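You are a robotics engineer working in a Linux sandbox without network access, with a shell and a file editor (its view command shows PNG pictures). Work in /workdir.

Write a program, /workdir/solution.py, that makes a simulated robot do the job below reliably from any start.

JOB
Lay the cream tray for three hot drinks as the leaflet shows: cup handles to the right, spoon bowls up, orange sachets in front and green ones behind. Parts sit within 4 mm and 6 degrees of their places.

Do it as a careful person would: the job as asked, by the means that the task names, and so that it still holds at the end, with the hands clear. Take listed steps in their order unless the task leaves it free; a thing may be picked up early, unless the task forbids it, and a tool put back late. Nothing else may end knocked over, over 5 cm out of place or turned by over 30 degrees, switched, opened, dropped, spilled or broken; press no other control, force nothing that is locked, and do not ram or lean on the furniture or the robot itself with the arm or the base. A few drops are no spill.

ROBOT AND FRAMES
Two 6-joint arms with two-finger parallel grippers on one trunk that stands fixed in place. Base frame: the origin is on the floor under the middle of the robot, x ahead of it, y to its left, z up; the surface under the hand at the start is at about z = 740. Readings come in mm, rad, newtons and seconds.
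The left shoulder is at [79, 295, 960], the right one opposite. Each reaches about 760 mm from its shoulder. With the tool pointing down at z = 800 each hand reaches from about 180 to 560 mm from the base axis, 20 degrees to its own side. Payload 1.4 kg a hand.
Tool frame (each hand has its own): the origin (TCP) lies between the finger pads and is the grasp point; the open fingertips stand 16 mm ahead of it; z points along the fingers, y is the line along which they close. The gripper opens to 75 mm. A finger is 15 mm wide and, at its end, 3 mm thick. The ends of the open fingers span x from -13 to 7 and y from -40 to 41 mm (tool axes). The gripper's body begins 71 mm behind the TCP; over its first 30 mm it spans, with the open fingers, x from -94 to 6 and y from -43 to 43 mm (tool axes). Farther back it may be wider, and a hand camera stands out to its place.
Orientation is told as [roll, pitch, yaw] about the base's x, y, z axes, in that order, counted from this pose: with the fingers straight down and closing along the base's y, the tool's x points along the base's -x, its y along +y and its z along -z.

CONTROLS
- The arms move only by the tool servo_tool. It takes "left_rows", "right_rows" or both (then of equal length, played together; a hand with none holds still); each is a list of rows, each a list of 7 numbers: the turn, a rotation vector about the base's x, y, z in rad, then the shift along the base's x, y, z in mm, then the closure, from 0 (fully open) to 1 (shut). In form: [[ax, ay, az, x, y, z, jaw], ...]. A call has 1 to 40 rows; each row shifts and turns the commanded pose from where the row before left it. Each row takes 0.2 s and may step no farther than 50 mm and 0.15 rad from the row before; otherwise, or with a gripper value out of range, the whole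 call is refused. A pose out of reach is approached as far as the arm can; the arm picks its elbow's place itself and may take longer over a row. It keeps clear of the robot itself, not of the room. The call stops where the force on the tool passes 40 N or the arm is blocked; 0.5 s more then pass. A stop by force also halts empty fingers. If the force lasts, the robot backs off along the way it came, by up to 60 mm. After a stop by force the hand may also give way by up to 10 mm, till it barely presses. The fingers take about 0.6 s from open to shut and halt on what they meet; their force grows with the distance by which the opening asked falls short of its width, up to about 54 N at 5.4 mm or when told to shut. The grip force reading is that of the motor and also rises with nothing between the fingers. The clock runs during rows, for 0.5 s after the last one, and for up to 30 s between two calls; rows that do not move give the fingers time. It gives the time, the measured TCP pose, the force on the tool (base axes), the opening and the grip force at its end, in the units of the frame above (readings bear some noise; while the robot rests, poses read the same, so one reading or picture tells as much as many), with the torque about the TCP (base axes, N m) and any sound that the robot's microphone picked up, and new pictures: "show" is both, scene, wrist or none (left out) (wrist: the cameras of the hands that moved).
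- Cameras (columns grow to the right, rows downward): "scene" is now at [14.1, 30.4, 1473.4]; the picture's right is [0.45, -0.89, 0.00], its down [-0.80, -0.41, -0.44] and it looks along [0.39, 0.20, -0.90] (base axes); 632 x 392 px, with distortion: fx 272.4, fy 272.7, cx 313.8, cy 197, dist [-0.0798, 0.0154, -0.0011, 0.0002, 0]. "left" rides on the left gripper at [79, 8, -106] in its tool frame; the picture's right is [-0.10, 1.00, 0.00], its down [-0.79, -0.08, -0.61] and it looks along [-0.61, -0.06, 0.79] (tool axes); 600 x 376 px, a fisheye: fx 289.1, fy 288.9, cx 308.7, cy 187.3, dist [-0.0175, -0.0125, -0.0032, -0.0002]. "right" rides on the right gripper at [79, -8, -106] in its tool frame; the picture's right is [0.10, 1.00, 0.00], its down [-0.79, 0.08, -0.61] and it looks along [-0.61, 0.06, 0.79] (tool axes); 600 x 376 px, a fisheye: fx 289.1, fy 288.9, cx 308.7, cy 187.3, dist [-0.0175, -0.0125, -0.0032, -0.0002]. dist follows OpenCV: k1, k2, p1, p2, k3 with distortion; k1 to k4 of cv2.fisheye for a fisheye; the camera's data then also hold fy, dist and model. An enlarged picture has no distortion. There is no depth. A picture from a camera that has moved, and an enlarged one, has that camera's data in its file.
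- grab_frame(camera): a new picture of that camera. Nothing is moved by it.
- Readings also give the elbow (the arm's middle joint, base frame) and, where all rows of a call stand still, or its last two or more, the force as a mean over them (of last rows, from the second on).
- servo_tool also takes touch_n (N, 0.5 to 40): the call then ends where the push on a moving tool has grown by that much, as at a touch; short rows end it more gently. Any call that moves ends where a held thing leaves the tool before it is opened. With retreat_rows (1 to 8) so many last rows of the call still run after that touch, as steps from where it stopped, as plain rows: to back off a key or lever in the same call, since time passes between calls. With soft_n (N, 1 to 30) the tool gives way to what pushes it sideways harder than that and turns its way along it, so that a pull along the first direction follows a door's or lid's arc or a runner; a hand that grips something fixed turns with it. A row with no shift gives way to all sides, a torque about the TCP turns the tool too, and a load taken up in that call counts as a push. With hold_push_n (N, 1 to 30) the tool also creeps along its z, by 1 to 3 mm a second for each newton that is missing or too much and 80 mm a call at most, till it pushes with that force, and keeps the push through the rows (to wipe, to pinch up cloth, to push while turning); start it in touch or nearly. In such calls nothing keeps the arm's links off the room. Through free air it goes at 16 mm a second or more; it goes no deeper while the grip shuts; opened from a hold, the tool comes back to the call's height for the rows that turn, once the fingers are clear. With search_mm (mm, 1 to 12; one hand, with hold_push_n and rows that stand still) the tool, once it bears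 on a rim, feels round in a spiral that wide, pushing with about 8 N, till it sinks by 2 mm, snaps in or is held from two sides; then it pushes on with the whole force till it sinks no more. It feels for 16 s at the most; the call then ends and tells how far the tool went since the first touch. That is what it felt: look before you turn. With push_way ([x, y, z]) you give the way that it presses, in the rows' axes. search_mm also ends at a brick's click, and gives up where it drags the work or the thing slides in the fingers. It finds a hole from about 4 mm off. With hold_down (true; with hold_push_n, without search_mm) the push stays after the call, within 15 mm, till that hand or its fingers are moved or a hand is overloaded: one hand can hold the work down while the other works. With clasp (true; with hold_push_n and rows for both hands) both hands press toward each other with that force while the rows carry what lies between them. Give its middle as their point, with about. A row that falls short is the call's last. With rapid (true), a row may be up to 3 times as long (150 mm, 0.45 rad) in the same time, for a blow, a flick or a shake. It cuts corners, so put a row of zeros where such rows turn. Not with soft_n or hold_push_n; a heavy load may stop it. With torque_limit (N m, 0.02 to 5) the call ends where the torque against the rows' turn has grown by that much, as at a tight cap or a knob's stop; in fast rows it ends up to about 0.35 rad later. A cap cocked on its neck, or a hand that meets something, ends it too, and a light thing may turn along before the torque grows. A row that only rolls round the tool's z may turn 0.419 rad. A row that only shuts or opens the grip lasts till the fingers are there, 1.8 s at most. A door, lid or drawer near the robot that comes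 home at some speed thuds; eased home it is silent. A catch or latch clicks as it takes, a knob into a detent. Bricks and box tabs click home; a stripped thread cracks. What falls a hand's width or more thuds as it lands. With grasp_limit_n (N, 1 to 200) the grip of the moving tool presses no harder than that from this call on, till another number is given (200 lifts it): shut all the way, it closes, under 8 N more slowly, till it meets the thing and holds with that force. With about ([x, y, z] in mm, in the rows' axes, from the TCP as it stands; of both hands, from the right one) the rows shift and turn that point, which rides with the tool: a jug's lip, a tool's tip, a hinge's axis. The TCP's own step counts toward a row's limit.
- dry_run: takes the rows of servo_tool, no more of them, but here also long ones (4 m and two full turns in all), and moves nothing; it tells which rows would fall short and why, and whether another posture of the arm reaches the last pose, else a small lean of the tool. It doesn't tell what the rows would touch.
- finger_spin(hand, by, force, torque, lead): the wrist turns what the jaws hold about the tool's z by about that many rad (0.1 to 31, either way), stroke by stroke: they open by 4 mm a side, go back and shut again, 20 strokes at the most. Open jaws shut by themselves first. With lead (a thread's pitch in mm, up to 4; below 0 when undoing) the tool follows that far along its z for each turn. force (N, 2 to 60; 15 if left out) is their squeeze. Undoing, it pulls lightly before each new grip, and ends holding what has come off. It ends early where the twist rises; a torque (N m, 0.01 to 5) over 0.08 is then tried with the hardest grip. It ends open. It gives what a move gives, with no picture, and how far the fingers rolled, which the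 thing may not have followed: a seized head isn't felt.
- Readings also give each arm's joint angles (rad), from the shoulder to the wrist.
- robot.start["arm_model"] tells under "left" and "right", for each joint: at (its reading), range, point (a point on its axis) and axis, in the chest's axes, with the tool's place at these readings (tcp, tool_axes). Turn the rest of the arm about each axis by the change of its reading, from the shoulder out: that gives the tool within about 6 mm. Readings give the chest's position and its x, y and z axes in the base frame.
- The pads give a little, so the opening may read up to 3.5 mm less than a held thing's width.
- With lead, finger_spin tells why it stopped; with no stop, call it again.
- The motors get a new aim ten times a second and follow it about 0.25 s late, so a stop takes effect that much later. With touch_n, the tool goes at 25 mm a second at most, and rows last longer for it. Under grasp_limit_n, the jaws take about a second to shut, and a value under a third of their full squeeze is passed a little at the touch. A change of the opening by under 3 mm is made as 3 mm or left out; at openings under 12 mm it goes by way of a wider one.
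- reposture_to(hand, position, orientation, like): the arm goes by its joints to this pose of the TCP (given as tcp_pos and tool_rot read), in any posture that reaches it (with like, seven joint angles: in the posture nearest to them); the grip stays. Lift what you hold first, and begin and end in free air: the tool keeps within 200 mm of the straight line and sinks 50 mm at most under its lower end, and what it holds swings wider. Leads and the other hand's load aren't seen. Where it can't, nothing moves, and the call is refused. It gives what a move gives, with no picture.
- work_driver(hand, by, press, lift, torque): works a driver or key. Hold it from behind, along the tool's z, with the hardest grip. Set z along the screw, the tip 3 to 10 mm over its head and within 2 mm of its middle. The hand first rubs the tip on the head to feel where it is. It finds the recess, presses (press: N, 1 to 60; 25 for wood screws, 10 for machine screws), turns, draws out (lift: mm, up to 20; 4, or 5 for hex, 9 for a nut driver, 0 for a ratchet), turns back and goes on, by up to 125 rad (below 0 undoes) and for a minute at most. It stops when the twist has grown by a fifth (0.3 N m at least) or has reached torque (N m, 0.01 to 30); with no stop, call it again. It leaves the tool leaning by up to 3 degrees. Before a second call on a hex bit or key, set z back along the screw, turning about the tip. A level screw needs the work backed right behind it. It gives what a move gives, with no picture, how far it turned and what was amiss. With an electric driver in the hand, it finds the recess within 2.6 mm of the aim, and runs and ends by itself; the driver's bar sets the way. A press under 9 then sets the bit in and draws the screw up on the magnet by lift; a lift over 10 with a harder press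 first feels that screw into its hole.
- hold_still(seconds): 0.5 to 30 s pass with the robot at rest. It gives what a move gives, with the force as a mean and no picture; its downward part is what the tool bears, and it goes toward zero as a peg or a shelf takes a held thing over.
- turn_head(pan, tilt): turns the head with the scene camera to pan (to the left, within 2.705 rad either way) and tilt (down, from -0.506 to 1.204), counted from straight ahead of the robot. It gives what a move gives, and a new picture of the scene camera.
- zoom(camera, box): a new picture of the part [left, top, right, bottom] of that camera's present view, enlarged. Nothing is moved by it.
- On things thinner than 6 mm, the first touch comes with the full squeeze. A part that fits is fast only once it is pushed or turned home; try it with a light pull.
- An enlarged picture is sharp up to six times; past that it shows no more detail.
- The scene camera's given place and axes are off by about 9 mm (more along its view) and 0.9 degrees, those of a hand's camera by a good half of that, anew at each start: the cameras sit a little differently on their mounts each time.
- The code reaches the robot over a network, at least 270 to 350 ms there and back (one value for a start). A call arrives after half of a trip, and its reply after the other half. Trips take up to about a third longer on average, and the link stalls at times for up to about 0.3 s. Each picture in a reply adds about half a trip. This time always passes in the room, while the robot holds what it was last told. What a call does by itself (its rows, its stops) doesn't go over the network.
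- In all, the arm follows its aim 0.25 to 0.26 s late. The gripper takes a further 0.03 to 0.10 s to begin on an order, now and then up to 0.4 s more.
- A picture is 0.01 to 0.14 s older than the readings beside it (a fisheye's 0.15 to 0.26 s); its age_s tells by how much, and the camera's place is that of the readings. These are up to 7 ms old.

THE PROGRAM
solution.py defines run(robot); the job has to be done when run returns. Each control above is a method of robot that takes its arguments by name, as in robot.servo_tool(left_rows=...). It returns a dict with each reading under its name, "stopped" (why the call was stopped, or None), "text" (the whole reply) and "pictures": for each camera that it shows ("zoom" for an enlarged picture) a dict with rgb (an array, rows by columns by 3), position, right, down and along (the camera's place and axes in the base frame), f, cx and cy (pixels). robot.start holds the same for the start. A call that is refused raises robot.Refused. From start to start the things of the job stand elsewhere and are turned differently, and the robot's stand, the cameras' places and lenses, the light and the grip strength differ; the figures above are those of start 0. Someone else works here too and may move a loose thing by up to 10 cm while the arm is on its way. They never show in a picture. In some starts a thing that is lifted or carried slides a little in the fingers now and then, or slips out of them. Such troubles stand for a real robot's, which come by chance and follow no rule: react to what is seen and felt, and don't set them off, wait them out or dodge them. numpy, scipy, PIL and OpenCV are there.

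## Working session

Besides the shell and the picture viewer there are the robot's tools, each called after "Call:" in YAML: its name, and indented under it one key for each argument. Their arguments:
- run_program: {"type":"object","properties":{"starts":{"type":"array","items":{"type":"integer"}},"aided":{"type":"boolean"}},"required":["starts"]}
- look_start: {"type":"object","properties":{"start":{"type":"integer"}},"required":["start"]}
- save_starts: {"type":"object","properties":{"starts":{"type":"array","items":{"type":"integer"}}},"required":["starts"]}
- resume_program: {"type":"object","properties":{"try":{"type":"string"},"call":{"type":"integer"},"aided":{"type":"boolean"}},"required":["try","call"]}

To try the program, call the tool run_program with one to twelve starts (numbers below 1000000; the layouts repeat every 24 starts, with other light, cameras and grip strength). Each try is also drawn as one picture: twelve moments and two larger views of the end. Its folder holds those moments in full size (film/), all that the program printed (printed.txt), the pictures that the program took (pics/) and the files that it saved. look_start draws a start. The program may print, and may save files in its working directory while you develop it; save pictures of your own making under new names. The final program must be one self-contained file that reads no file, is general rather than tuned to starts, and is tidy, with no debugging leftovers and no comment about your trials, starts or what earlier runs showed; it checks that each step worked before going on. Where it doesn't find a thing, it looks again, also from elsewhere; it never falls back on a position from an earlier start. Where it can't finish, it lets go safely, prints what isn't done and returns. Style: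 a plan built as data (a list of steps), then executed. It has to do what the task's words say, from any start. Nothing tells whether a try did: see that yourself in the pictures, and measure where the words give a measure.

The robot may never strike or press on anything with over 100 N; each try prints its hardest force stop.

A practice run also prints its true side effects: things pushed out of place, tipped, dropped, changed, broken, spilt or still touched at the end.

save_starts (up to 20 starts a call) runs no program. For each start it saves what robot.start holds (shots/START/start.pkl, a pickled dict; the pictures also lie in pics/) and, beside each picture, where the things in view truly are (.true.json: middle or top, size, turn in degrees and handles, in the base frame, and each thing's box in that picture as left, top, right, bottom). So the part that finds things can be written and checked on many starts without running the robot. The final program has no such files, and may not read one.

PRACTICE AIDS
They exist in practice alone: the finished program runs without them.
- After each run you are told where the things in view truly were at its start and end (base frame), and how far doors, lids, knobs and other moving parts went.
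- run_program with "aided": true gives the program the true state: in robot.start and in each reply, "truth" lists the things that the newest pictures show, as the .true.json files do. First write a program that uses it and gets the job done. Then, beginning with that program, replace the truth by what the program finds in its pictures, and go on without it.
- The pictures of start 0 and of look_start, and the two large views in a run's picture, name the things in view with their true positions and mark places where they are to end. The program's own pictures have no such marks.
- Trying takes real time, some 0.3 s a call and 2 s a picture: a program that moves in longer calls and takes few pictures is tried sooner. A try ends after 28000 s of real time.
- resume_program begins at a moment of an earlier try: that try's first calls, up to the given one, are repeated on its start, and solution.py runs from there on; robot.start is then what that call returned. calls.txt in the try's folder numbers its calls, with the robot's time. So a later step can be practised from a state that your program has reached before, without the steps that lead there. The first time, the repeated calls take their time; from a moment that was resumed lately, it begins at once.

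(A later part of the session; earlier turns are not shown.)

```bash
cd /workdir; cat src/g_skills.py src/h_run.py
```

```text
# ------------------------------------------------------------------ taking and leaving things

VIEWPOINTS = (((0, 0), 0, 0), ((0, 0), 10, -60), ((0, -40), 0, 60), ((0, 60), 25, 30), ((20, -60), 25, -20), ((0, 0), 35, 60))
LOOKOUTS = list(product((300, 520), (-380, -130, 160, 420, 680)))


class Hands:
    """The skills. Each checks its own outcome and raises Trouble if that is not as planned."""

    def __init__(self, world):
        self.world, self.planner = world, Planner(world)

    def travel(self, arm, q, margin=ROOMY):
        arm.swing(self.planner.way(arm, q, margin))

    def park(self, arm):
        """Take an empty hand out of the head camera's way."""
        if not arm.parked and not arm.held:
            self.travel(arm, PARKED[arm.name])

    def view_from_above(self, arm, point, lean, roll, margin=ROOMY):
        """Take the hand to where its camera sees the point, and return the picture; None if there is no such place."""
        heading = np.arctan2(point[1] - 300 * arm.side, point[0] - 60) / DEG
        tool = turn(Z, heading) @ turn(Y, -lean) @ turn(Z, roll) @ DOWN
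        camera = tool @ arm.mount
        sight = camera[:3, :3] @ [0, -np.sin(15 * DEG), np.cos(15 * DEG)]
        tools = np.array([pose(point - distance * sight - camera[:3, 3] + up * Z) @ tool
                          for distance in (300, 340, 380) for up in (0, 40)])
        tools = tools[np.isfinite(strain(arm.angles(tools))) & (self.planner.gauge(arm, ROOMY + 25)(tools) >= ROOMY)]
        if len(tools):
            self.travel(arm, arm.angles(tools[0]), margin)
            return self.world.hand_view(arm)
        return None

    def calibrate(self, arm):
        """Look at the tray from several postures, to learn where the hand truly is."""
        looks = 0
        for (x, y), lean, roll in VIEWPOINTS:
            point = apply(self.world.tray.pose, (x, y + 45 * (arm.side - 1), 0))
            view = self.view_from_above(arm, point, lean, roll, ROOMY + 25 * (looks < 2))
            if view:
                self.world.look_at_fingers(view)
                if not self.world.look(arm, view=view):
                    self.world.balance(view)
                    looks += 1
        self.park(arm)
        if looks < 2:
            raise Trouble(f"the {arm.name} hand does not see the tray")

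    def look_about(self, thing):
        """Look for a lost thing with the hands' cameras, nearest to where it was first."""
        for spot in sorted(LOOKOUTS, key=lambda spot: norm(spot - thing.last[:2, 3])):
            arm = self.world.arms[int(spot[1] < 0)]
            if thing.lost and not arm.held:
                self.park(self.world.other(arm))
                view = self.view_from_above(arm, np.array([*spot, MAT]), 5, 0, ROOMY + 25)
                if view:
                    self.world.search(thing, [view], np.add(spot, [[-150, -190], [150, 190]]))
        for arm in self.world.arms:
            self.park(arm)

    def watch(self, arm, things=(), near=None, both=False, strict=True):
        """Look with the hand's camera, or with the head's too; what stands near a point helps to place the hand."""
        world = self.world
        near = things[0].middle if near is None else near
        others = [t for t in world.things if t not in (*things, arm.held, world.tray) and t.shape is not LEAFLET]
        helpers = sorted((t for t in others if norm(t.middle - near) < 170), key=lambda t: norm(t.middle - near))[:5]
        missed = world.look(arm, things, helpers, [world.zoom(near, 165)] if both else [])
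        if missed and strict:
            raise Trouble(f"the {missed[0].name} is not where it should be")

    def approach(self, arm, thing, grasp, early=False, both=False):
        """Bring the open fingers round the thing, looking on the way."""
        shape = thing.shape

        def target(distance):
            return backed_off(shape, thing.pose @ grasp, distance, early)
        things = [thing, *([thing.support] if thing.support not in (None, self.world.tray) else [])]
        arm.open_to(shape.gap)
        self.travel(arm, arm.angles(target(shape.depth + HOVER)))
        self.watch(arm, things, both=both)
        arm.step(target(shape.depth + 14))
        self.watch(arm, things, both=both)
        note("  approach", arm.miss(target(shape.depth + 14)))
        arm.creep(target, shape.depth + 14, shape.depth + 3, 6)
        arm.settle(target(shape.depth + 3), within=1.5)
        arm.creep(target, shape.depth + 3, 0, 7)
        self.watch(arm, things)
        arm.settle(target(0), within=0.9)
        note("  at", arm.miss(target(0)), arm.force)

    def take(self, arm, thing, grasp):
        """Shut the fingers; they turn and centre the thing between them."""
        arm.squeeze(thing.shape.squeeze)
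        note("  width", arm.width)
        if not max(thing.shape.width - 4.5, 0.4) < arm.width < thing.shape.width + 4:
            raise Trouble(f"the {arm.name} hand did not get the {thing.name}")
        slip = difference(inverse(arm.tool) @ thing.pose @ grasp, np.eye(4)) * SLIDING
        thing.put(thing.pose, thing.shape.play)
        arm.held, arm.held_width = thing, arm.width
        arm.grip = arm.first_grip = nudged(np.eye(4), slip) @ inverse(grasp)
        arm.update()

    def pick(self, arm, thing, grasp):
        costs = self.planner.taking(arm, thing, grasp[None])[..., 0]
        early, chosen = np.unravel_index(costs.argmin(), costs.shape)
        twist, lift = turn(Z, thing.shape.twists[chosen]), thing.lift
        self.approach(arm, thing, twist @ grasp, early)
        thing.pose = thing.pose @ twist
        self.take(arm, thing, grasp)
        start, foot = arm.tool, thing.pose[:3, 3]
        clear = min(lift, 55 if thing.shape.slim else 40)
        for low, high, stride in ((0, clear, 10), (clear, lift, 26))[:1 + (clear < lift)]:
            arm.creep(lambda height: lifted(thing.shape, start, foot, height, early), low, high, stride, arm.grip[:3, 3])
        self.watch(arm, near=thing.middle)

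    def hand_over(self, giver, place):
        """Pass the held thing to the other hand, which is returned."""
        thing, taker = giver.held, self.world.other(giver)
        onward = self.planner.leaving(taker, thing, place, thing.shape.grasps).min((0, 1))
        cost, chosen, meeting = self.planner.meeting(giver, inverse(giver.grip), taker, thing, onward)
        note("  meeting", cost)
        if not np.isfinite(cost):
            raise Trouble(f"the hands cannot pass the {thing.name}")
        grasp = thing.shape.grasps[chosen]
        self.travel(giver, giver.angles(meeting @ inverse(giver.grip)))
        self.watch(giver, near=thing.middle, both=True)
        thing.put(thing.pose, (2, 2, 2, 1, 1, 1))
        giver.held = None
        try:
            self.approach(taker, thing, grasp, both=True)
            self.take(taker, thing, grasp)
        finally:
            giver.held = thing
        self.release(giver)
        self.watch(taker, near=thing.middle, both=True)
        self.park(giver)
        return taker

    def put(self, arm, place, anyhow=False):
        """Set the held thing down at the place; `anyhow`, also if it cannot be seen or does not go in."""
        thing, foot = arm.held, arm.grip[:3, 3]
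        costs = self.planner.leaving(arm, thing, place, inverse(arm.grip)[None])[..., 0]
        note("  put cost", costs.min(), costs.min(1))
        if not np.isfinite(costs.min()):
            raise Trouble(f"the {thing.name} cannot be put down with this grip")
        early, chosen = np.unravel_index(costs.argmin(), costs.shape)

        def target(height):
            seat = place.poses()[chosen]
            return lifted(thing.shape, seat @ inverse(arm.grip), seat[:3, 3], height, early)

        def miss(height):
            return arm.miss(target(height), arm.grip[:3, 3])

        def watch(height, things=(), both=True):
            self.watch(arm, things, thing.middle, both, not anyhow)
            note("  lower", height, miss(height), arm.force, place)

        def descend():
            arm.step(target(high + 4))
            arm.step(target(high))
            arm.creep(target, high, low, 5, foot)
            watch(low)
            if norm(miss(low)[3:]) > 2.0:
                arm.step(target(low))
            arm.creep(target, low, place.rim + 2.5, 3, foot)
            arm.settle(target(place.rim + 2.5), foot)
            note("  at rim", miss(place.rim + 2.5))
            marks = np.linspace(place.rim + 2.5, 2.5, int(place.rim / 6) + 2)
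            for upper, lower in zip(marks, marks[1:]):
                arm.creep(target, upper, lower, 6, foot, (0.4, 0.4, 0))
                if miss(lower)[2] < -6:
                    return
            if place.rim > 20:
                arm.settle(target(2.5), foot)
            arm.creep(target, 2.5, -2.0, 6, foot, (0.4, 0.4, 0))
        high, low = place.rim + 16, place.rim + 7
        self.travel(arm, arm.angles(target(place.lift)))
        watch(place.lift, [place.support] * (place.support is not self.world.tray))
        for last in (False, False, True):
            descend()
            watch(0, both=False)
            down = -miss(0)[2] < max(2.2, place.rim / 2)
            true = norm(miss(0)[:2]) < 2.2 and (thing.shape.flat or place.error(thing)[1] < 3.2)
            if down and (true or last) or anyhow and last:
                break
            arm.creep(target, -miss(0)[2], high, 12, foot)
        else:
            raise Trouble(f"the {thing.name} does not go down into its place")
        self.release(arm, early)
        place.receive(thing)
        self.watch(arm, [thing], both=True)
        place.seat(thing)
        note("placed", place, thing)

    def release(self, arm, early=False):
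        shape, start = arm.held.shape, raised(arm.tool, arm.held.shape.rise)
        arm.held = None
        arm.open_to(shape.gap, shape.rise)
        arm.creep(lambda distance: backed_off(shape, start, distance, early), 0, shape.depth + HOVER, 9)

    def withdraw(self, arm, shape):
        """Get the hand, with what it holds, out of a tight spot."""
        arm.play_rows([])
        if arm.parked:
            return
        if not arm.held and arm.width < shape.gap - 2:
            arm.open_to(shape.gap)
        start, distances, options = arm.tool, np.arange(0, 111, 5.0), []

        def target(distance, early):
            if arm.held:
                return lifted(shape, start, apply(start, arm.grip[:3, 3]), distance, early)
            return backed_off(shape, start, distance, early)
        for early in (False, True):
            tools = np.array([target(distance, early) for distance in distances])
            gaps = self.planner.gauge(arm)(tools)
            usable = np.isfinite(strain(arm.angles(tools))) & (gaps > min(gaps[0], 0) - 6 - 20 * bool(arm.held))
            merits = np.minimum(gaps, 15) - np.abs(distances - 50) / 20 - early
            options += [(merits[i], distances[i], early) for i in range(len(distances)) if usable[1:i + 1].all()]
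        _, distance, early = max(options)
        arm.creep(lambda d: target(d, early), 0, distance, 10, gain=(0.3, 0.3, 0))


# ------------------------------------------------------------------ the job

@dataclass(eq=False)
class Step:
    """Bring a thing of this name to a pose in the frame of its support."""
    name: str
    support: str
    pose: np.ndarray
    rim: float
    lift: float = 35.0
    period: float = 0.0


def make_plan():
    def on_tray(xy):
        return shift(*xy, TRAY.FLOOR)
    slots, drinks = slot_places(*TRAY.RACK), ("blue", "green", "red")
    rows = ("orange", "orange", "purple", "purple", "green", "green")
    return [*(Step(rows[i] + " sachet", "tray", on_tray(slots[i]), 33.4, 92, 360) for i in (5, 3, 1, 4, 2, 0)),
            Step("holder", "tray", on_tray(TRAY.HOLDER_RING), 6.2, period=120),
            *(Step("spoon", "holder", tube @ shift(z=HOLDER.FLOOR), HOLDER.TUBE_TOP - HOLDER.FLOOR, HOLDER.wall, 360) for tube in HOLDER.TUBES),
            *(Step(colour + " jar", "tray", on_tray(ring), 6.1) for colour, ring in TRAY.JAR_RINGS.items()),
            *(Step(colour + " lid", colour + " jar", shift(z=JAR.HEIGHT - LID.SEAT), LID.SEAT) for colour in TRAY.JAR_RINGS),
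            *(Step(colour + " saucer", "tray", on_tray(TRAY.SAUCER_RINGS[colour]), 2.1) for colour in drinks),
            *(Step(colour + " cup", colour + " saucer", upright(0, 0, SAUCER.WELL, -90), 2.7, 40, 360) for colour in drinks[::-1])]


INVENTORY = [("box", FULL_BOX, WHITE), ("stand", STAND, ANY),
             *((f"{colour} {kind}", shape, COLOURS[colour]) for kind, shape in (("cup", CUP), ("saucer", SAUCER))
               for colour in ("red", "green", "blue")),
             ("holder", HOLDER, BLACK),
             *((f"{colour} {kind}", shape, COLOURS[colour]) for kind, shape in (("jar", JAR), ("lid", LID))
               for colour in ("yellow", "white"))]


FINE, ALLOWED = (3.0, 4.5), (3.8, 5.7)        # mm and degrees: what is aimed at, and what will do in the end
MOST_MOVES = 9


class Job:
    """Works through a plan, always at the first step that the table does not show to be done."""

    def __init__(self, robot, plan):
        self.plan, self.arms = plan, [Arm(robot, "left"), Arm(robot, "right")]
        self.world = World(robot, self.arms)
        self.hands, self.moves, self.placings = Hands(self.world), Counter(), Counter()
        self.troubles = (Trouble, robot.Refused, ValueError)

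    def named(self, name):
        return [thing for thing in self.world.things if thing.name == name and not thing.lost]

    def survey(self):
        """Find everything with the head's camera, calibrate the hands, and look with them for what is still missing."""
        world = self.world
        for arm in self.arms:
            arm.swing([PARKED[arm.name]])
        world.find_tray()
        views = world.overview()
        for entry in INVENTORY:
            world.search(world.expect(*entry), views)
            self.unpack()
        world.search(world.expect("leaflet", LEAFLET, ANY), [world.zoom(apply(world.tray.pose, [250, 0, 110]), 400)],
                     world.tray.pose[:2, 3] + [[120, -100], [300, 100]])
        for arm in self.arms:
            self.hands.calibrate(arm)

    def unpack(self):
        """Add the sachets and the spoons once the box and the stand are found."""
        for box in self.named("box"):
            if box.shape is FULL_BOX:
                self.world.find_sachets(box)
        for stand in self.named("stand"):
            if not any(thing.shape is SPOON for thing in self.world.things):
                self.world.find_spoons(stand)

    def review(self):
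        """Check that everything is where it is believed to be, and look for whatever is not."""
        world, views = self.world, self.world.overview()
        things = sorted((thing for thing in world.things if thing.shape is not LEAFLET), key=lambda thing: thing.level)
        for thing in things:
            if thing.lost or thing in [arm.held for arm in self.arms]:
                continue
            if world.doubts(views, thing) and world.doubts([world.close_up(thing)], thing):
                note("MOVED", thing.name)
                thing.lose()
                self.find(thing, views)
        for thing in things:
            if thing.lost and not thing.support and not self.find(thing, views):
                self.hands.look_about(thing)
        self.unpack()

    def find(self, thing, views):
        spot = thing.last[:2, 3]
        places = [place for place in self.nests(thing) if norm(place.poses()[0][:2, 3] - spot) < 80]
        near = np.clip(spot + [[-140], [140]], *WORK_AREA)
        found = self.world.search_at(thing, places) or self.world.search(thing, views, near) or self.world.search(thing, views)
        note("FOUND", thing.name, found, thing.pose[:3, 3], tilt_of(thing.pose), thing.last[:3, 3])
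        return found

    def place(self, step):
        """The step's place, or None if its support is not known."""
        for support in self.named(step.support):
            twist = yaw_of(self.world.tray.pose) - yaw_of(support.pose)
            squared = turn(Z, twist - wrap(twist, support.shape.period) if support.shape.period else twist)
            return Place(support, squared @ step.pose, step.rim, step.lift, step.period)
        return None

    def nests(self, thing):
        """The free places in which a thing of this shape can stand."""
        tray, kind = self.world.tray, thing.name.split()[-1]
        places = [self.place(step) for step in self.plan if step.name.endswith(kind)]
        if thing.shape is SACHET:
            places += [Place(box, shift(x, y, BOX.FLOOR), 33.8, SACHET.lift, 360)
                       for box in self.named("box") for x, y in slot_places(0, 0)]
        elif thing.shape is SPOON:
            places = [replace(place, period=30) for place in places if place]
            places += [Place(stand, shift(x, 0, STAND.FLOOR), 41.5, SPOON.lift, 30)
                       for stand in self.named("stand") for x in STAND.HOLES]
        elif thing.shape is CUP:
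            places = [replace(place, period=45) for place in places if place]
        elif thing.shape.tips:
            places += [Place(tray, shift(*ring, TRAY.FLOOR), 2.1) for ring in TRAY.SAUCER_RINGS.values()]
        others = [other for other in self.world.things if other.shape.tips and other is not thing]
        return [place for place in places if place and all(
            other is place.support or norm(other.pose[:3, 3] - place.poses()[0][:3, 3]) > 15 for other in others)]

    def occupant(self, step):
        place = self.place(step)
        return next((thing for thing in self.named(step.name) if place and place.holds(thing)), None)

    def is_done(self, step, tolerance=None):
        thing = self.occupant(step)
        tolerance = tolerance or (FINE if self.placings[step] < 2 else ALLOWED)
        return thing is not None and np.all(np.less(self.place(step).error(thing), tolerance))

    def next_step(self):
        """The first step that is not done; one that is only not exact is passed over when it has had its moves."""
        for step in self.plan:
            if not self.is_done(step) and not (self.moves[step] >= MOST_MOVES and self.occupant(step)):
                return step
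        return None

    def next_move(self, step):
        place, taken = self.place(step), [self.occupant(other) for other in self.plan]
        things = [self.occupant(step)] if self.occupant(step) else [t for t in self.named(step.name) if t not in taken]
        if not place or not things:
            raise Trouble(f"the {step.name if place else step.support} cannot be found")
        moves = []
        for thing in things:
            stations = [nest for nest in self.nests(thing) if not nest.holds(thing)]
            if thing.shape is SPOON:
                stations = [replace(place, period=30)]
            moves.append(self.hands.planner.route(thing, place, stations))
        move = min(moves)
        if not np.isfinite(move.cost):
            raise Trouble(f"there is no way to bring the {step.name} to its place")
        note("route", move.thing.name, round(move.cost, 1), move.arm.name, move.goal is place, move.passed)
        move.final = move.goal is place
        return move

    def carry_out(self, step):
        hands, move = self.hands, self.next_move(step)
        thing = move.thing
        origin = next((nest for nest in self.nests(thing) if nest.holds(thing)), None) or Place(
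            self.world.tray, inverse(self.world.tray.pose) @ thing.pose, 0.0, thing.lift, 360)
        try:
            hands.pick(move.arm, thing, move.grasp)
            arm = hands.hand_over(move.arm, move.goal) if move.passed else move.arm
            hands.put(arm, move.goal)
            self.placings[step] += move.final
        except self.troubles as trouble:
            note("TROUBLE", trouble)
            hands.planner.shun(move)
            self.recover(thing, move.goal, origin)
        for arm in self.arms:
            hands.park(arm)

    def recover(self, thing, goal, origin):
        """Get the hands clear. If one still holds the thing, look about, and put it at its goal or else anywhere safe."""
        def attempt(action, *arguments):
            try:
                action(*arguments)
            except self.troubles as trouble:
                note("TROUBLE again", trouble)

        def get_clear():
            for arm in sorted(self.arms, key=lambda arm: bool(arm.held)):
                attempt(self.hands.withdraw, arm, thing.shape)
            for arm in self.arms:
                attempt(self.hands.park, arm)
            return next((arm for arm in self.arms if arm.held), None)
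        arm = get_clear()
        if arm:
            attempt(self.review)
        for place, anyhow in ((goal, False), (origin, False), *((nest, True) for nest in [origin, *self.nests(thing)])):
            if arm and not place.support.lost:
                attempt(self.hands.put, arm, place, anyhow)
                arm = get_clear()
        if arm:
            raise Trouble(f"the {thing.name} cannot be put down")

    def work(self):
        self.survey()
        inspected = False
        while True:
            self.review()
            step = self.next_step()
            if step is None and inspected:
                return
            inspected = step is None
            if inspected:
                for thing in filter(None, map(self.occupant, self.plan)):
                    self.world.measure(thing)
                continue
            self.moves[step] += 1
            note("=====", step.name, self.moves[step])
            if self.moves[step] > MOST_MOVES:
                raise Trouble(f"the {step.name} does not get to its place")
            self.carry_out(step)


def run(robot):
    job = Job(robot, make_plan())
    note("job", job)
    try:
        job.work()
    except job.troubles as trouble:
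        note("TROUBLE final", trouble)
        print("Stopped:", trouble)
    for step in job.plan:
        if not (job.world.tray and job.is_done(step, (4.0, 6.0))):
            print("Not done:", step.name, "on the", step.support)
    note("end", job)
```

```bash
cd /workdir/dev; for f in tail.py r_a.py t1.py t2.py t4.py t9.py smoke.py fake.py lib.py all.sh ed.py mm.py; do echo "### $f"; cat $f; done
```

```text
### tail.py


import pickle, time, traceback
np.set_printoptions(precision=1, suppress=True, linewidth=200, floatmode="fixed")
REC = []
def note(*words):
    if words[0] == "look":
        _, arm, fit, things, n = words
        f = lambda v: " ".join("%.1f" % x for x in v)
        print(f"L{len(REC)+1:03d}{'!'*(n-1)} cam[{f(fit.x[:6])}]", *[f"{t.name[0]}{t.name.split()[-1][:3]} {fit.support(t):.2f}/{fit.seen(t):.0f} [{f(d)}]" for t, d in zip(things, fit.x[6:].reshape(-1, 6))],
              *[f"tray {fit.support(t):.2f}/{fit.seen(t):.0f}" for t in fit.tally if t.name == "tray"])
    elif words[0] not in ("sighting", "purple", "green", "orange"):
        print(*[round(w, 2) if isinstance(w, float) else w for w in words])
def record(world, view, extra, loose, poses):
    old = [t.local for t in loose]
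    for t, T in sorted(zip(loose, poses), key=lambda e: e[0].level): t.pose = T
    ims = []
    for v in [view, *extra]:
        im = np.ascontiguousarray((255 * (v.rgb[..., ::-1] / 255) ** .75).astype(np.uint8))
        im = cv2.resize(im, None, fx=1.5, fy=1.5, interpolation=cv2.INTER_CUBIC)
        for t in loose:
            e = world.outline(v, t)
            if len(e) == 0: continue
            uv, n = edge_pixels(v, e.moved(t.pose)); gap, st = find_edges(v, uv, n, e.kind, 1.5)
            for u, g, k in zip(uv, gap, st):
                cv2.circle(im, tuple(np.round(((u + .5) * 1.5 - .5) * 16).astype(int)), 16, (255, 0, 255) if abs(g) < 1 and k > .02 else (0, 255, 255), -1, cv2.LINE_AA, 4)
        ims.append(im)
    for t, T in zip(loose, old): t.local = T
    REC.append(0)
    for k, im in enumerate(ims): cv2.imwrite(f"look{len(REC):03d}{'abcd'[k]}.jpg", im, [cv2.IMWRITE_JPEG_QUALITY, 88])
def dump(job, name):
    W = job.world
    pickle.dump(dict(things=[(t.name, type(t.shape).__name__, t.colour, t.pose, t.covariance) for t in W.things], scene=W.scene.pose, whites={(k.name if k else None): v for k, v in W.whites.items()},
                     arms=[(a.errors, a.covariance, a.q) for a in W.arms]), open(name + ".pkl", "wb"))
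### r_a.py

def run(robot):
    import io, contextlib, sys
    log = open("log.txt", "w", buffering=1); out = []
    with contextlib.redirect_stdout(log):
        job = Job(robot); job.survey(); dump(job, "survey")
        for step in make_plan():
            if not any(w in step.name for w in ONLY): continue
            print("=====", step.name, round(time.process_time()))
            try:
                job.carry_out(step)
                out.append("%s %.1f/%.1f" % (step.name[0] + step.name.split()[-1][:3], *job.place(step).error(job.done[step])))
            except Exception as e:
                traceback.print_exc(file=sys.stdout); out.append(f"{step.name}: {e!r}"); break
        dump(job, "end")
    print("; ".join(out))
### t1.py
exec(open('/workdir/dev/lib.py').read())
N=[]
def note(*a):N.append(a)
for s in map(int,sys.argv[1:]):
    F=FakeScene(s);W=World(F,[Arm(F,'left'),Arm(F,'right')]);t0=time.time()
    W.find_tray();tr=F.truth[0];TT=upright(*tr['centre'][:2],749,tr['yaw']+90)@inverse(W.tray.pose)
    views=W.overview();out=[]
    L=[('box',FULL_BOX,WHITE),('stand',STAND,ANY)]+[(c+' cup',CUP,COLOURS[c]) for c in('red','green','blue')]+[(c+' saucer',SAUCER,COLOURS[c]) for c in('red','green','blue')]+[('holder',HOLDER,BLACK)]+[(c+' '+n,sh,COLOURS[c]) for n,sh in(('jar',JAR),('lid',LID)) for c in('yellow','white')]+[('leaflet',LEAFLET,ANY)]
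    for n,sh,c in L:
        t=Thing(n,sh,c);N.clear();ok=W.search(t,views) if sh is not LEAFLET else W.search(t,[W.zoom(apply(W.tray.pose,[250,0,110]),400)],W.tray.pose[:2,3]+[[120,-100],[300,100]])
        if not ok or len(N)>1 or N[0][-1]<.7: out.append(n+' '+' '.join(f'{x[4]}' for x in N))
        if ok and sh is LEAFLET and 0: out.append('leaf %s %d'%(np.round(t.pose[:2,3]-W.tray.pose[:2,3]),yaw_of(t.pose)))
        if not ok: out.append(n.upper()+' NOT FOUND');continue
        if sh is FULL_BOX: out.append('%.1f'%min(W.find_sachets(t))+''.join(x.name[0] for x in W.things[-6:])+'%.1f'%min(x[1] for x in N[-6:]))
        if sh is STAND: out.append('%.1f'%min(W.find_spoons(t)))
        tt=[x for x in F.truth if n in x['name']];P=TT@t.pose
        if tt:
            e=apply(P,sh.middle+(12*X if sh is CUP else 0))-tt[0]['centre'];dy=wrap(yaw_of(P)-tt[0]['yaw']-(90 if sh is HOLDER else 0),sh.period) if sh.period else 0;dt=tilt_of(P)-tt[0]['tilt']
            if norm(e)>8 or abs(dy)>4 or abs(dt)>3: out.append(f'{n} {np.round(e)} dyaw {dy:.0f} tilt {tilt_of(P):.0f}/{tt[0]["tilt"]}')
    print(s,round(time.time()-t0),'; '.join(out),flush=True)
    pickle.dump(([(t.name,type(t.shape).__name__,t.colour,t.pose) for t in W.things],W.scene.pose),open(f'/workdir/dev/cache/w{s}.pkl','wb'))
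    cv2.imwrite(f'/workdir/dev/cache/w{s}.png',np.hstack([draw(W,v,W.things) for v in views]))
### t2.py
exec(open('/workdir/dev/lib.py').read())
def world(s):
    F=FakeScene(s);W=World(F,[Arm(F,'left'),Arm(F,'right')]);things,cam=pickle.load(open(f'/workdir/dev/cache/w{s}.pkl','rb'))
    W.scene=View(F.L['scene'],cam);SH={type(x).__name__:x for x in (TRAY,BOX,FULL_BOX,STAND,LEAFLET,SACHET,SPOON,HOLDER,JAR,LID,SAUCER,CUP)}
    for n,sh,c,T in things: t=Thing(n,SH[sh],c);t.put(T,(.8,.8,.5,.5,.5,1));W.things.append(t)
    W.tray=W.things[0];W.balance(W.scene);tr=F.truth[0];W.TT=W.tray.pose@inverse(upright(*tr['centre'][:2],749,tr['yaw']+90))
    if os.environ.get('TRUE'):
        M=inverse(W.TT)
        for t in W.things: t.pose=M@t.pose
    for t in W.things:
        if t.shape.flat: t.put(t.pose,(.8,.8,.2,.5,.5,1),get(W,'box' if t.shape is SACHET else 'stand'))
    return W
def load(path,s=0):
    D=pickle.load(open(glob.glob(f'/workdir/runs/{path}')[0],'rb'));F=FakeScene(s);W=World(F,[Arm(F,'left'),Arm(F,'right')]);W.scene=View(F.L['scene'],D['scene'])
    SH={type(x).__name__:x for x in (TRAY,BOX,FULL_BOX,STAND,LEAFLET,SACHET,SPOON,HOLDER,JAR,LID,SAUCER,CUP)}
    W.things=[Thing(n,SH[sh],c,T,C) for n,sh,c,T,C in D['things']];W.tray=W.things[0]
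    for a,(e,C,q) in zip(W.arms,D['arms']): a.errors,a.covariance,a.q=e,C,q;a.reading=a.chain.tool(q);a.update()
    return W
def get(W,n): return [t for t in W.things if n in t.name][0]
def true_pose(W,n,sh):
    x=[x for x in W.robot.truth if n in x['name']][0];return W.TT@upright(*x['centre'],x['yaw']+(90 if sh is HOLDER else 0))@shift(*-sh.middle-(12*X if sh is CUP else 0))
if __name__=='__main__':
    ims=[]
    W=world(4);t=get(W,'box');v=W.close_up(t);ims.append(draw(W,v,[t],1.4,crop=(t.middle,250)));ims.append(draw(W,v,[x for x in W.things if 'sachet' in x.name],1.4,crop=(t.middle,250)))
    t=get(W,'stand');v=W.close_up(t);ims.append(draw(W,v,[t]+[x for x in W.things if 'spoon' in x.name],1.5,crop=(t.middle+[0,0,30],250)))
    W=world(11);t=get(W,'red saucer');t.pose=true_pose(W,'red saucer',SAUCER);v=W.close_up(t);ims.append(draw(W,v,[t],1.7,crop=(t.middle,250)))
    t=get(W,'holder');t.pose=true_pose(W,'holder',HOLDER);v=W.close_up(t);ims.append(draw(W,v,[t],2,crop=(t.middle,250)))
    W=world(17);t=get(W,'holder');v=W.close_up(t);ims.append(draw(W,v,[t],2,crop=(t.middle,250)))
    grid(ims,3)
### t4.py
exec(open('/workdir/dev/t2.py').read().split("if __name__")[0])
def desc(thing,G):
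    T=thing.pose@G;return f'l{np.degrees(np.arccos(-T[2,2])):.0f}'
def job(s):
    W=world(s);J=Job.__new__(Job);J.world,J.arms,J.hands,J.done=W,W.arms,Hands(W),{};return J
if __name__=='__main__':
  for s in map(int,sys.argv[1:]):
    J=job(s);P=J.hands.planner;out=[];t0=time.time();plan=make_plan()
    if os.environ.get('O'):
        by={i:st for i,st in zip((5,3,1,4,2,0),plan)};plan[:6]=[by[int(c)] for c in os.environ['O']]
    for step in plan:
        pl=J.place(step);o=step.name[0]+step.name.split()[-1][:3]+':'
        if not any(w in step.name for w in os.environ.get('W','').split(',')):
            t=[t for t in J.named(step.name) if t not in J.done.values()][0];t.pose=pl.poses()[0];J.done[step]=t;continue
        for k in range(3):
            try: m=J.next_move(step,pl)
            except Trouble:
                o+='FAIL';t=[t for t in J.named(step.name) if t not in J.done.values()][0];t.pose=pl.poses()[0];J.done[step]=t;break
            t=m.thing;o+=f'{m.arm.name[0]}{desc(t,m.grasp)}/{m.cost:.0f}'
            if getattr(m,'taker',None): o+='H';t.pose=pl.poses()[0]
            else: cs=P.leaving(m.arm,t,m.goal,m.grasp[None]);o+='e'*int(cs.min((1,2)).argmin());cs=cs.min(0)[:,0];t.pose=m.goal.poses()[cs.argmin()]
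            t.put(t.pose,STEADY,m.goal.support)
            if m.goal is pl: J.done[step]=t;break
            o+='>'
        out.append(o)
    print(s,round(time.time()-t0),' '.join(out),flush=True)
### t9.py
exec(open('/workdir/dev/t4.py').read().split("if __name__==")[0].replace("split(\"if __name__\")","split('if __na'+'me__')"))
def gn(g):
    az=np.degrees(np.arctan2(-g[0,1],g[1,1]));T=turn(Z,-az)@g;l=np.degrees(np.arctan2(T[0,2],-T[2,2]));return f'({az:.0f},{apply(g,7.5*Z)[2]:.0f},{l:.0f})'
for s in map(int,sys.argv[1:]):
    J=job(s);P=J.hands.planner;out=[];t0=time.time();plan=make_plan()
    plan[7:10]=[plan[7+int(c)] for c in os.environ.get('O','012')]
    for step in plan[:10]:
        pl=J.place(step);t=[t for t in J.named(step.name) if t not in J.done.values()][0]
        if step.name=='spoon':
          o=''
          for _ in range(3):
            try: m=J.next_move(step,pl)
            except Trouble: o+='FAIL';break
            t=m.thing;o+=f' {m.cost:.0f}{m.arm.name[0]}{gn(m.grasp)}'
            if m.passed:
                tk=J.world.other(m.arm);on=P.leaving(tk,t,m.goal,SPOON.grasps).min((0,1));c,j,T=P.meeting(m.arm,m.grasp,tk,t,on)
                o+=f'>{gn(SPOON.grasps[j])}'
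            t.put(m.goal.poses()[0],STEADY,pl.support)
            if m.goal is pl: break
          out.append(o)
        t.put(pl.poses()[0],STEADY,pl.support);J.done[step]=t
    print(s,round(time.time()-t0),' |'.join(out),flush=True)
### smoke.py
exec(open('/workdir/dev/t4.py').read().split("if __name__==")[0].replace("split(\"if __name__\")","split('if __na'+'me__')"))
import traceback
class Refused(Exception): pass
def kin(J):
    F=J.world.robot;F.Refused=Refused;F.cmd={a.name:a.reading.copy() for a in J.arms};F.state=dict(F.start);F.hold=5;F.calls=0;F.rows=0;F.worst=[]
    def servo_tool(left_rows=None,right_rows=None,**k):
        F.calls+=1
        for a,rows in zip(J.arms,(left_rows,right_rows)):
            if not rows: continue
            assert len(rows)<=40;F.rows+=len(rows)
            for r in rows:
                assert norm(r[3:6])<=50 and norm(r[:3])<=.15 and 0<=r[6]<=1,r
                F.cmd[a.name]=nudged(F.cmd[a.name],[*r[3:6],*np.array(r[:3])/DEG])
                q=a.chain.joints(F.cmd[a.name])
                if norm(difference(a.chain.tool(q),F.cmd[a.name]))>.5 or (q<LIMITS[:,0]-.07).any() or (q>LIMITS[:,1]+.07).any(): print('OUT OF REACH',a.name,q)
            T=F.cmd[a.name];n=a.name;F.state[n+'_tcp_pos']=T[:3,3];F.state[n+'_tool_rot']=Rotation.from_matrix((T@DOWN)[:3,:3]).as_euler('xyz')
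            F.state[n+'_joint angles']=np.insert(q,2,0);F.state[n+'_grip_width']=(F.hold if 'grasp_limit_n' in k else F.state[n+'_grip_width']) if r[6]==1 else 75*(1-r[6])
        return dict(F.state,stopped=None)
    F.servo_tool=servo_tool;J.world.look=lambda *a,**k:[];J.world.zoom=lambda *a:None;take=J.hands.take
    def take2(arm,thing,*a): F.hold=thing.shape.width;return take(arm,thing,*a)
    J.hands.take=take2;J.review=lambda *a,**k:None
    for a in J.arms: a.swing([PARKED[a.name]])
if __name__=='__main__':
  for s in map(int,sys.argv[1:]):
    J=job(s);kin(J);t0=time.time();out=[]
    if os.environ.get('V'): note=lambda *a:print(*a)
    for step in make_plan():
        try:
            if any(w in step.name for w in os.environ.get('W','').split(',')): J.carry_out(step);continue
        except Trouble as e: out.append(f'{step.name}: {e} @{traceback.extract_tb(e.__traceback__)[-3].lineno}')
        for a in J.arms: a.held=None;a.swing([PARKED[a.name]])
        t=[t for t in J.named(step.name) if t not in J.done.values()][0];pl=J.place(step);t.put(pl.poses()[0],STEADY,pl.support);J.done[step]=t
    print(s,round(time.time()-t0),'s',J.world.robot.calls,'calls',J.world.robot.rows,'rows',*out,flush=True)
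### fake.py
# offline stand-in for the scene camera: zooms are resampled from survey tiles
def survey_path(s):
    for d in sorted(glob.glob(f'/workdir/runs/*_start{s}/log.pkl'),reverse=True):
        if os.path.basename(os.path.dirname(d))[:3] in SURVEY_RUNS: return d
SURVEY_RUNS=('010','011','012')
class FakeScene:
    def __init__(self,s):
        self.L=pickle.load(open(survey_path(s),'rb'));self.scene=View(self.L['scene']);self.tiles=[View(t) for t in self.L['tiles']]
        self.start=dict(self.L['reply'],pictures={'scene':self.L['scene']});self.truth=self.L['truth'];self.n=0
    def render(self,f,cx,cy,w,h):
        v,u=np.mgrid[:h,:w];P=np.stack([(u+.5-cx)/f,(v+.5-cy)/f,np.ones((h,w))],-1)*100
        out=self.scene.sample(self.scene.project(P))
        for t in self.tiles:
            uv=t.project(P);ok=t.shows(uv,1)
            if ok.any():
                im=t.rgb if f>.7*t.focal[0] else cv2.GaussianBlur(t.rgb,(0,0),.4*t.focal[0]/f)
                out[ok]=t.sample(uv[ok],im)
        return dict(self.L['tiles'][0],rgb=out.astype(np.uint8),f=f,cx=cx,cy=cy)
    def zoom(self,camera,box):
        self.n+=1
        d=self.scene.rays(np.array([[box[0],box[1]],[box[2],box[3]],[box[0],box[3]],[box[2],box[1]]])-.5);p=d[:,:2]/d[:,2:]
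        lo,hi=p.min(0),p.max(0);f=632/(hi-lo).max();w,h=np.round((hi-lo)*f).astype(int)
        return dict(self.start,pictures={'zoom':self.render(f,-lo[0]*f,-lo[1]*f,w,h)})
    def grab_frame(self,camera): return self.start
    def turn_head(self,pan,tilt): return self.start
### lib.py
import pickle,glob,os,sys,time
os.environ.setdefault('OMP_NUM_THREADS','1');os.environ.setdefault('OPENBLAS_NUM_THREADS','1')
for f in sorted(glob.glob('/workdir/src/*.py')): exec(compile(open(f).read(),f,'exec'))
exec(open('/workdir/dev/fake.py').read())
np.set_printoptions(precision=2,suppress=True,linewidth=170)
def draw(W,view,things,s=1.0,gamma=.7,crop=None):
    im=cv2.resize((255*(view.rgb[...,::-1]/255)**gamma).astype(np.uint8),None,fx=s,fy=s,interpolation=cv2.INTER_CUBIC)
    for t in things:
        e=W.outline(view,t)
        if len(e)==0: continue
        uv,n=edge_pixels(view,e.moved(t.pose));gap,st=find_edges(view,uv,n,e.kind,1.5)
        for u,g,k in zip(uv,gap,st): cv2.circle(im,tuple(np.round(((u+.5)*s-.5)*16).astype(int)),16,(255,0,255) if abs(g)<1 and k>.02 else (0,255,255),-1,cv2.LINE_AA,4)
    if crop is not None:
        c=(view.pixels(crop[0])*s).astype(int);r=crop[1];im=np.pad(im,((r,r),(r,r),(0,0)));c=np.clip(c,0,[im.shape[1]-2*r,im.shape[0]-2*r]);im=im[c[1]:c[1]+2*r,c[0]:c[0]+2*r]
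    return im
def grid(ims,cols,out='/workdir/m.png'):
    H=max(i.shape[0] for i in ims);W=max(i.shape[1] for i in ims)
    M=np.zeros((H*((len(ims)+cols-1)//cols),W*cols,3),np.uint8)
    for k,i in enumerate(ims): M[k//cols*H:k//cols*H+i.shape[0],k%cols*W:k%cols*W+i.shape[1]]=i
    cv2.imwrite(out,M)
### all.sh
#!/bin/bash
cd /workdir; (TRUE=1 python3 dev/$1 0 1 2 3 4 5 6 7 8 9 10 11 > /tmp/a.txt 2>&1 &  TRUE=1 python3 dev/$1 12 13 14 15 16 17 18 19 20 21 22 23 > /tmp/b.txt 2>&1; wait); cat /tmp/a.txt /tmp/b.txt
### ed.py
def sub(p,*pairs):
    p='/workdir/'+p;s=open(p).read()
    for a,b in pairs:
        assert s.count(a)==1,(p,a,s.count(a));s=s.replace(a,b)
    open(p,'w').write(s)
def cut(p,a,b,new):
    p='/workdir/'+p;s=open(p).read();i=s.index(a);j=s.index(b,i) if b else len(s);open(p,'w').write(s[:i]+new+s[j:])
### mm.py
import sys,cv2,glob,numpy as np
# mm.py cols  run:name[:x0,y0,x1,y1[:scale]] ...
cols=int(sys.argv[1]);ims=[];run=box=None;s=1
for a in sys.argv[2:]:
    p=a.split(':')
    if p[0]: run=glob.glob(f'/workdir/runs/{p[0]}')[0]
    if len(p)>2: box=list(map(int,p[2].split(','))) if p[2] else None
    if len(p)>3: s=float(p[3])
    n=p[1];f=f'{run}/pics/{n}.png' if '_' in n else f'{run}/{n}' if '.' in n else f'{run}/look{n if n[-1] in "abcd" else n+"a"}.jpg'
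    im=cv2.imread(f)
    if '_' in n: im=(255*(im/255.)**.75).astype(np.uint8)
    if box: im=im[box[1]:box[3],box[0]:box[2]]
    im=cv2.resize(im,None,fx=s,fy=s,interpolation=cv2.INTER_AREA if s<1 else cv2.INTER_CUBIC);cv2.putText(im,n,(4,16),0,.55,(0,255,0),1);ims.append(im)
H=max(i.shape[0] for i in ims);W=max(i.shape[1] for i in ims)
M=np.zeros((H*((len(ims)+cols-1)//cols),W*cols,3),np.uint8)
for k,i in enumerate(ims): M[k//cols*H:k//cols*H+i.shape[0],k%cols*W:k%cols*W+i.shape[1]]=i
cv2.imwrite('/workdir/m.png',M)
```

```bash
cd /workdir; cat summ.py; ls runs | tail -12; ls runs/021*/ | head -30
```

```text
import json,pickle,glob,numpy as np
for s in range(24):
    st=pickle.load(open(f'shots/{s}/start.pkl','rb'))
    things={}
    for c in ['scene','left','right']:
        for t in json.load(open(f'shots/{s}/pics/000_{c}.true.json'))['things']:
            things[(t['name'],tuple(t['centre']))]=t
    tr=[t for t in things.values() if 'tray' in t['name']][0]
    o=f"{s} tray {tr['centre'][:2]} {tr['yaw']}: "
    for k,t in sorted(things.items()):
        if t is tr: continue
        n=t['name'].split(); n=n[0][0]+n[-1][:3]
        if 'sac' in n and n!='osac' : continue
        if 'spo' in n and 'lspo' in o: continue
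        o+=f"{n}({t['centre'][0]:.0f},{t['centre'][1]:.0f}"+(f",{t['yaw']:.0f}" if 'sau' not in n else '')+(f",T{t['tilt']}" if t['tilt'] else '')+") "
    print(o)
017_start13
017_start6
018_start0
018_start13
018_start6
019_start0
019_start13
019_start6
020_start2
021_start3
021_start7
022_start7
runs/021_start3/:
calls.txt
end.pkl
film
film.png
log.txt
look001a.jpg
look002a.jpg
look003a.jpg
look004a.jpg
look005a.jpg
look006a.jpg
look007a.jpg
look008a.jpg
look009a.jpg
look010a.jpg
look011a.jpg
look012a.jpg
look013a.jpg
look014a.jpg
look015a.jpg
look015b.jpg
look016a.jpg
look016b.jpg
look017a.jpg
look018a.jpg
look018b.jpg
look019a.jpg
look020a.jpg
look021a.jpg
```

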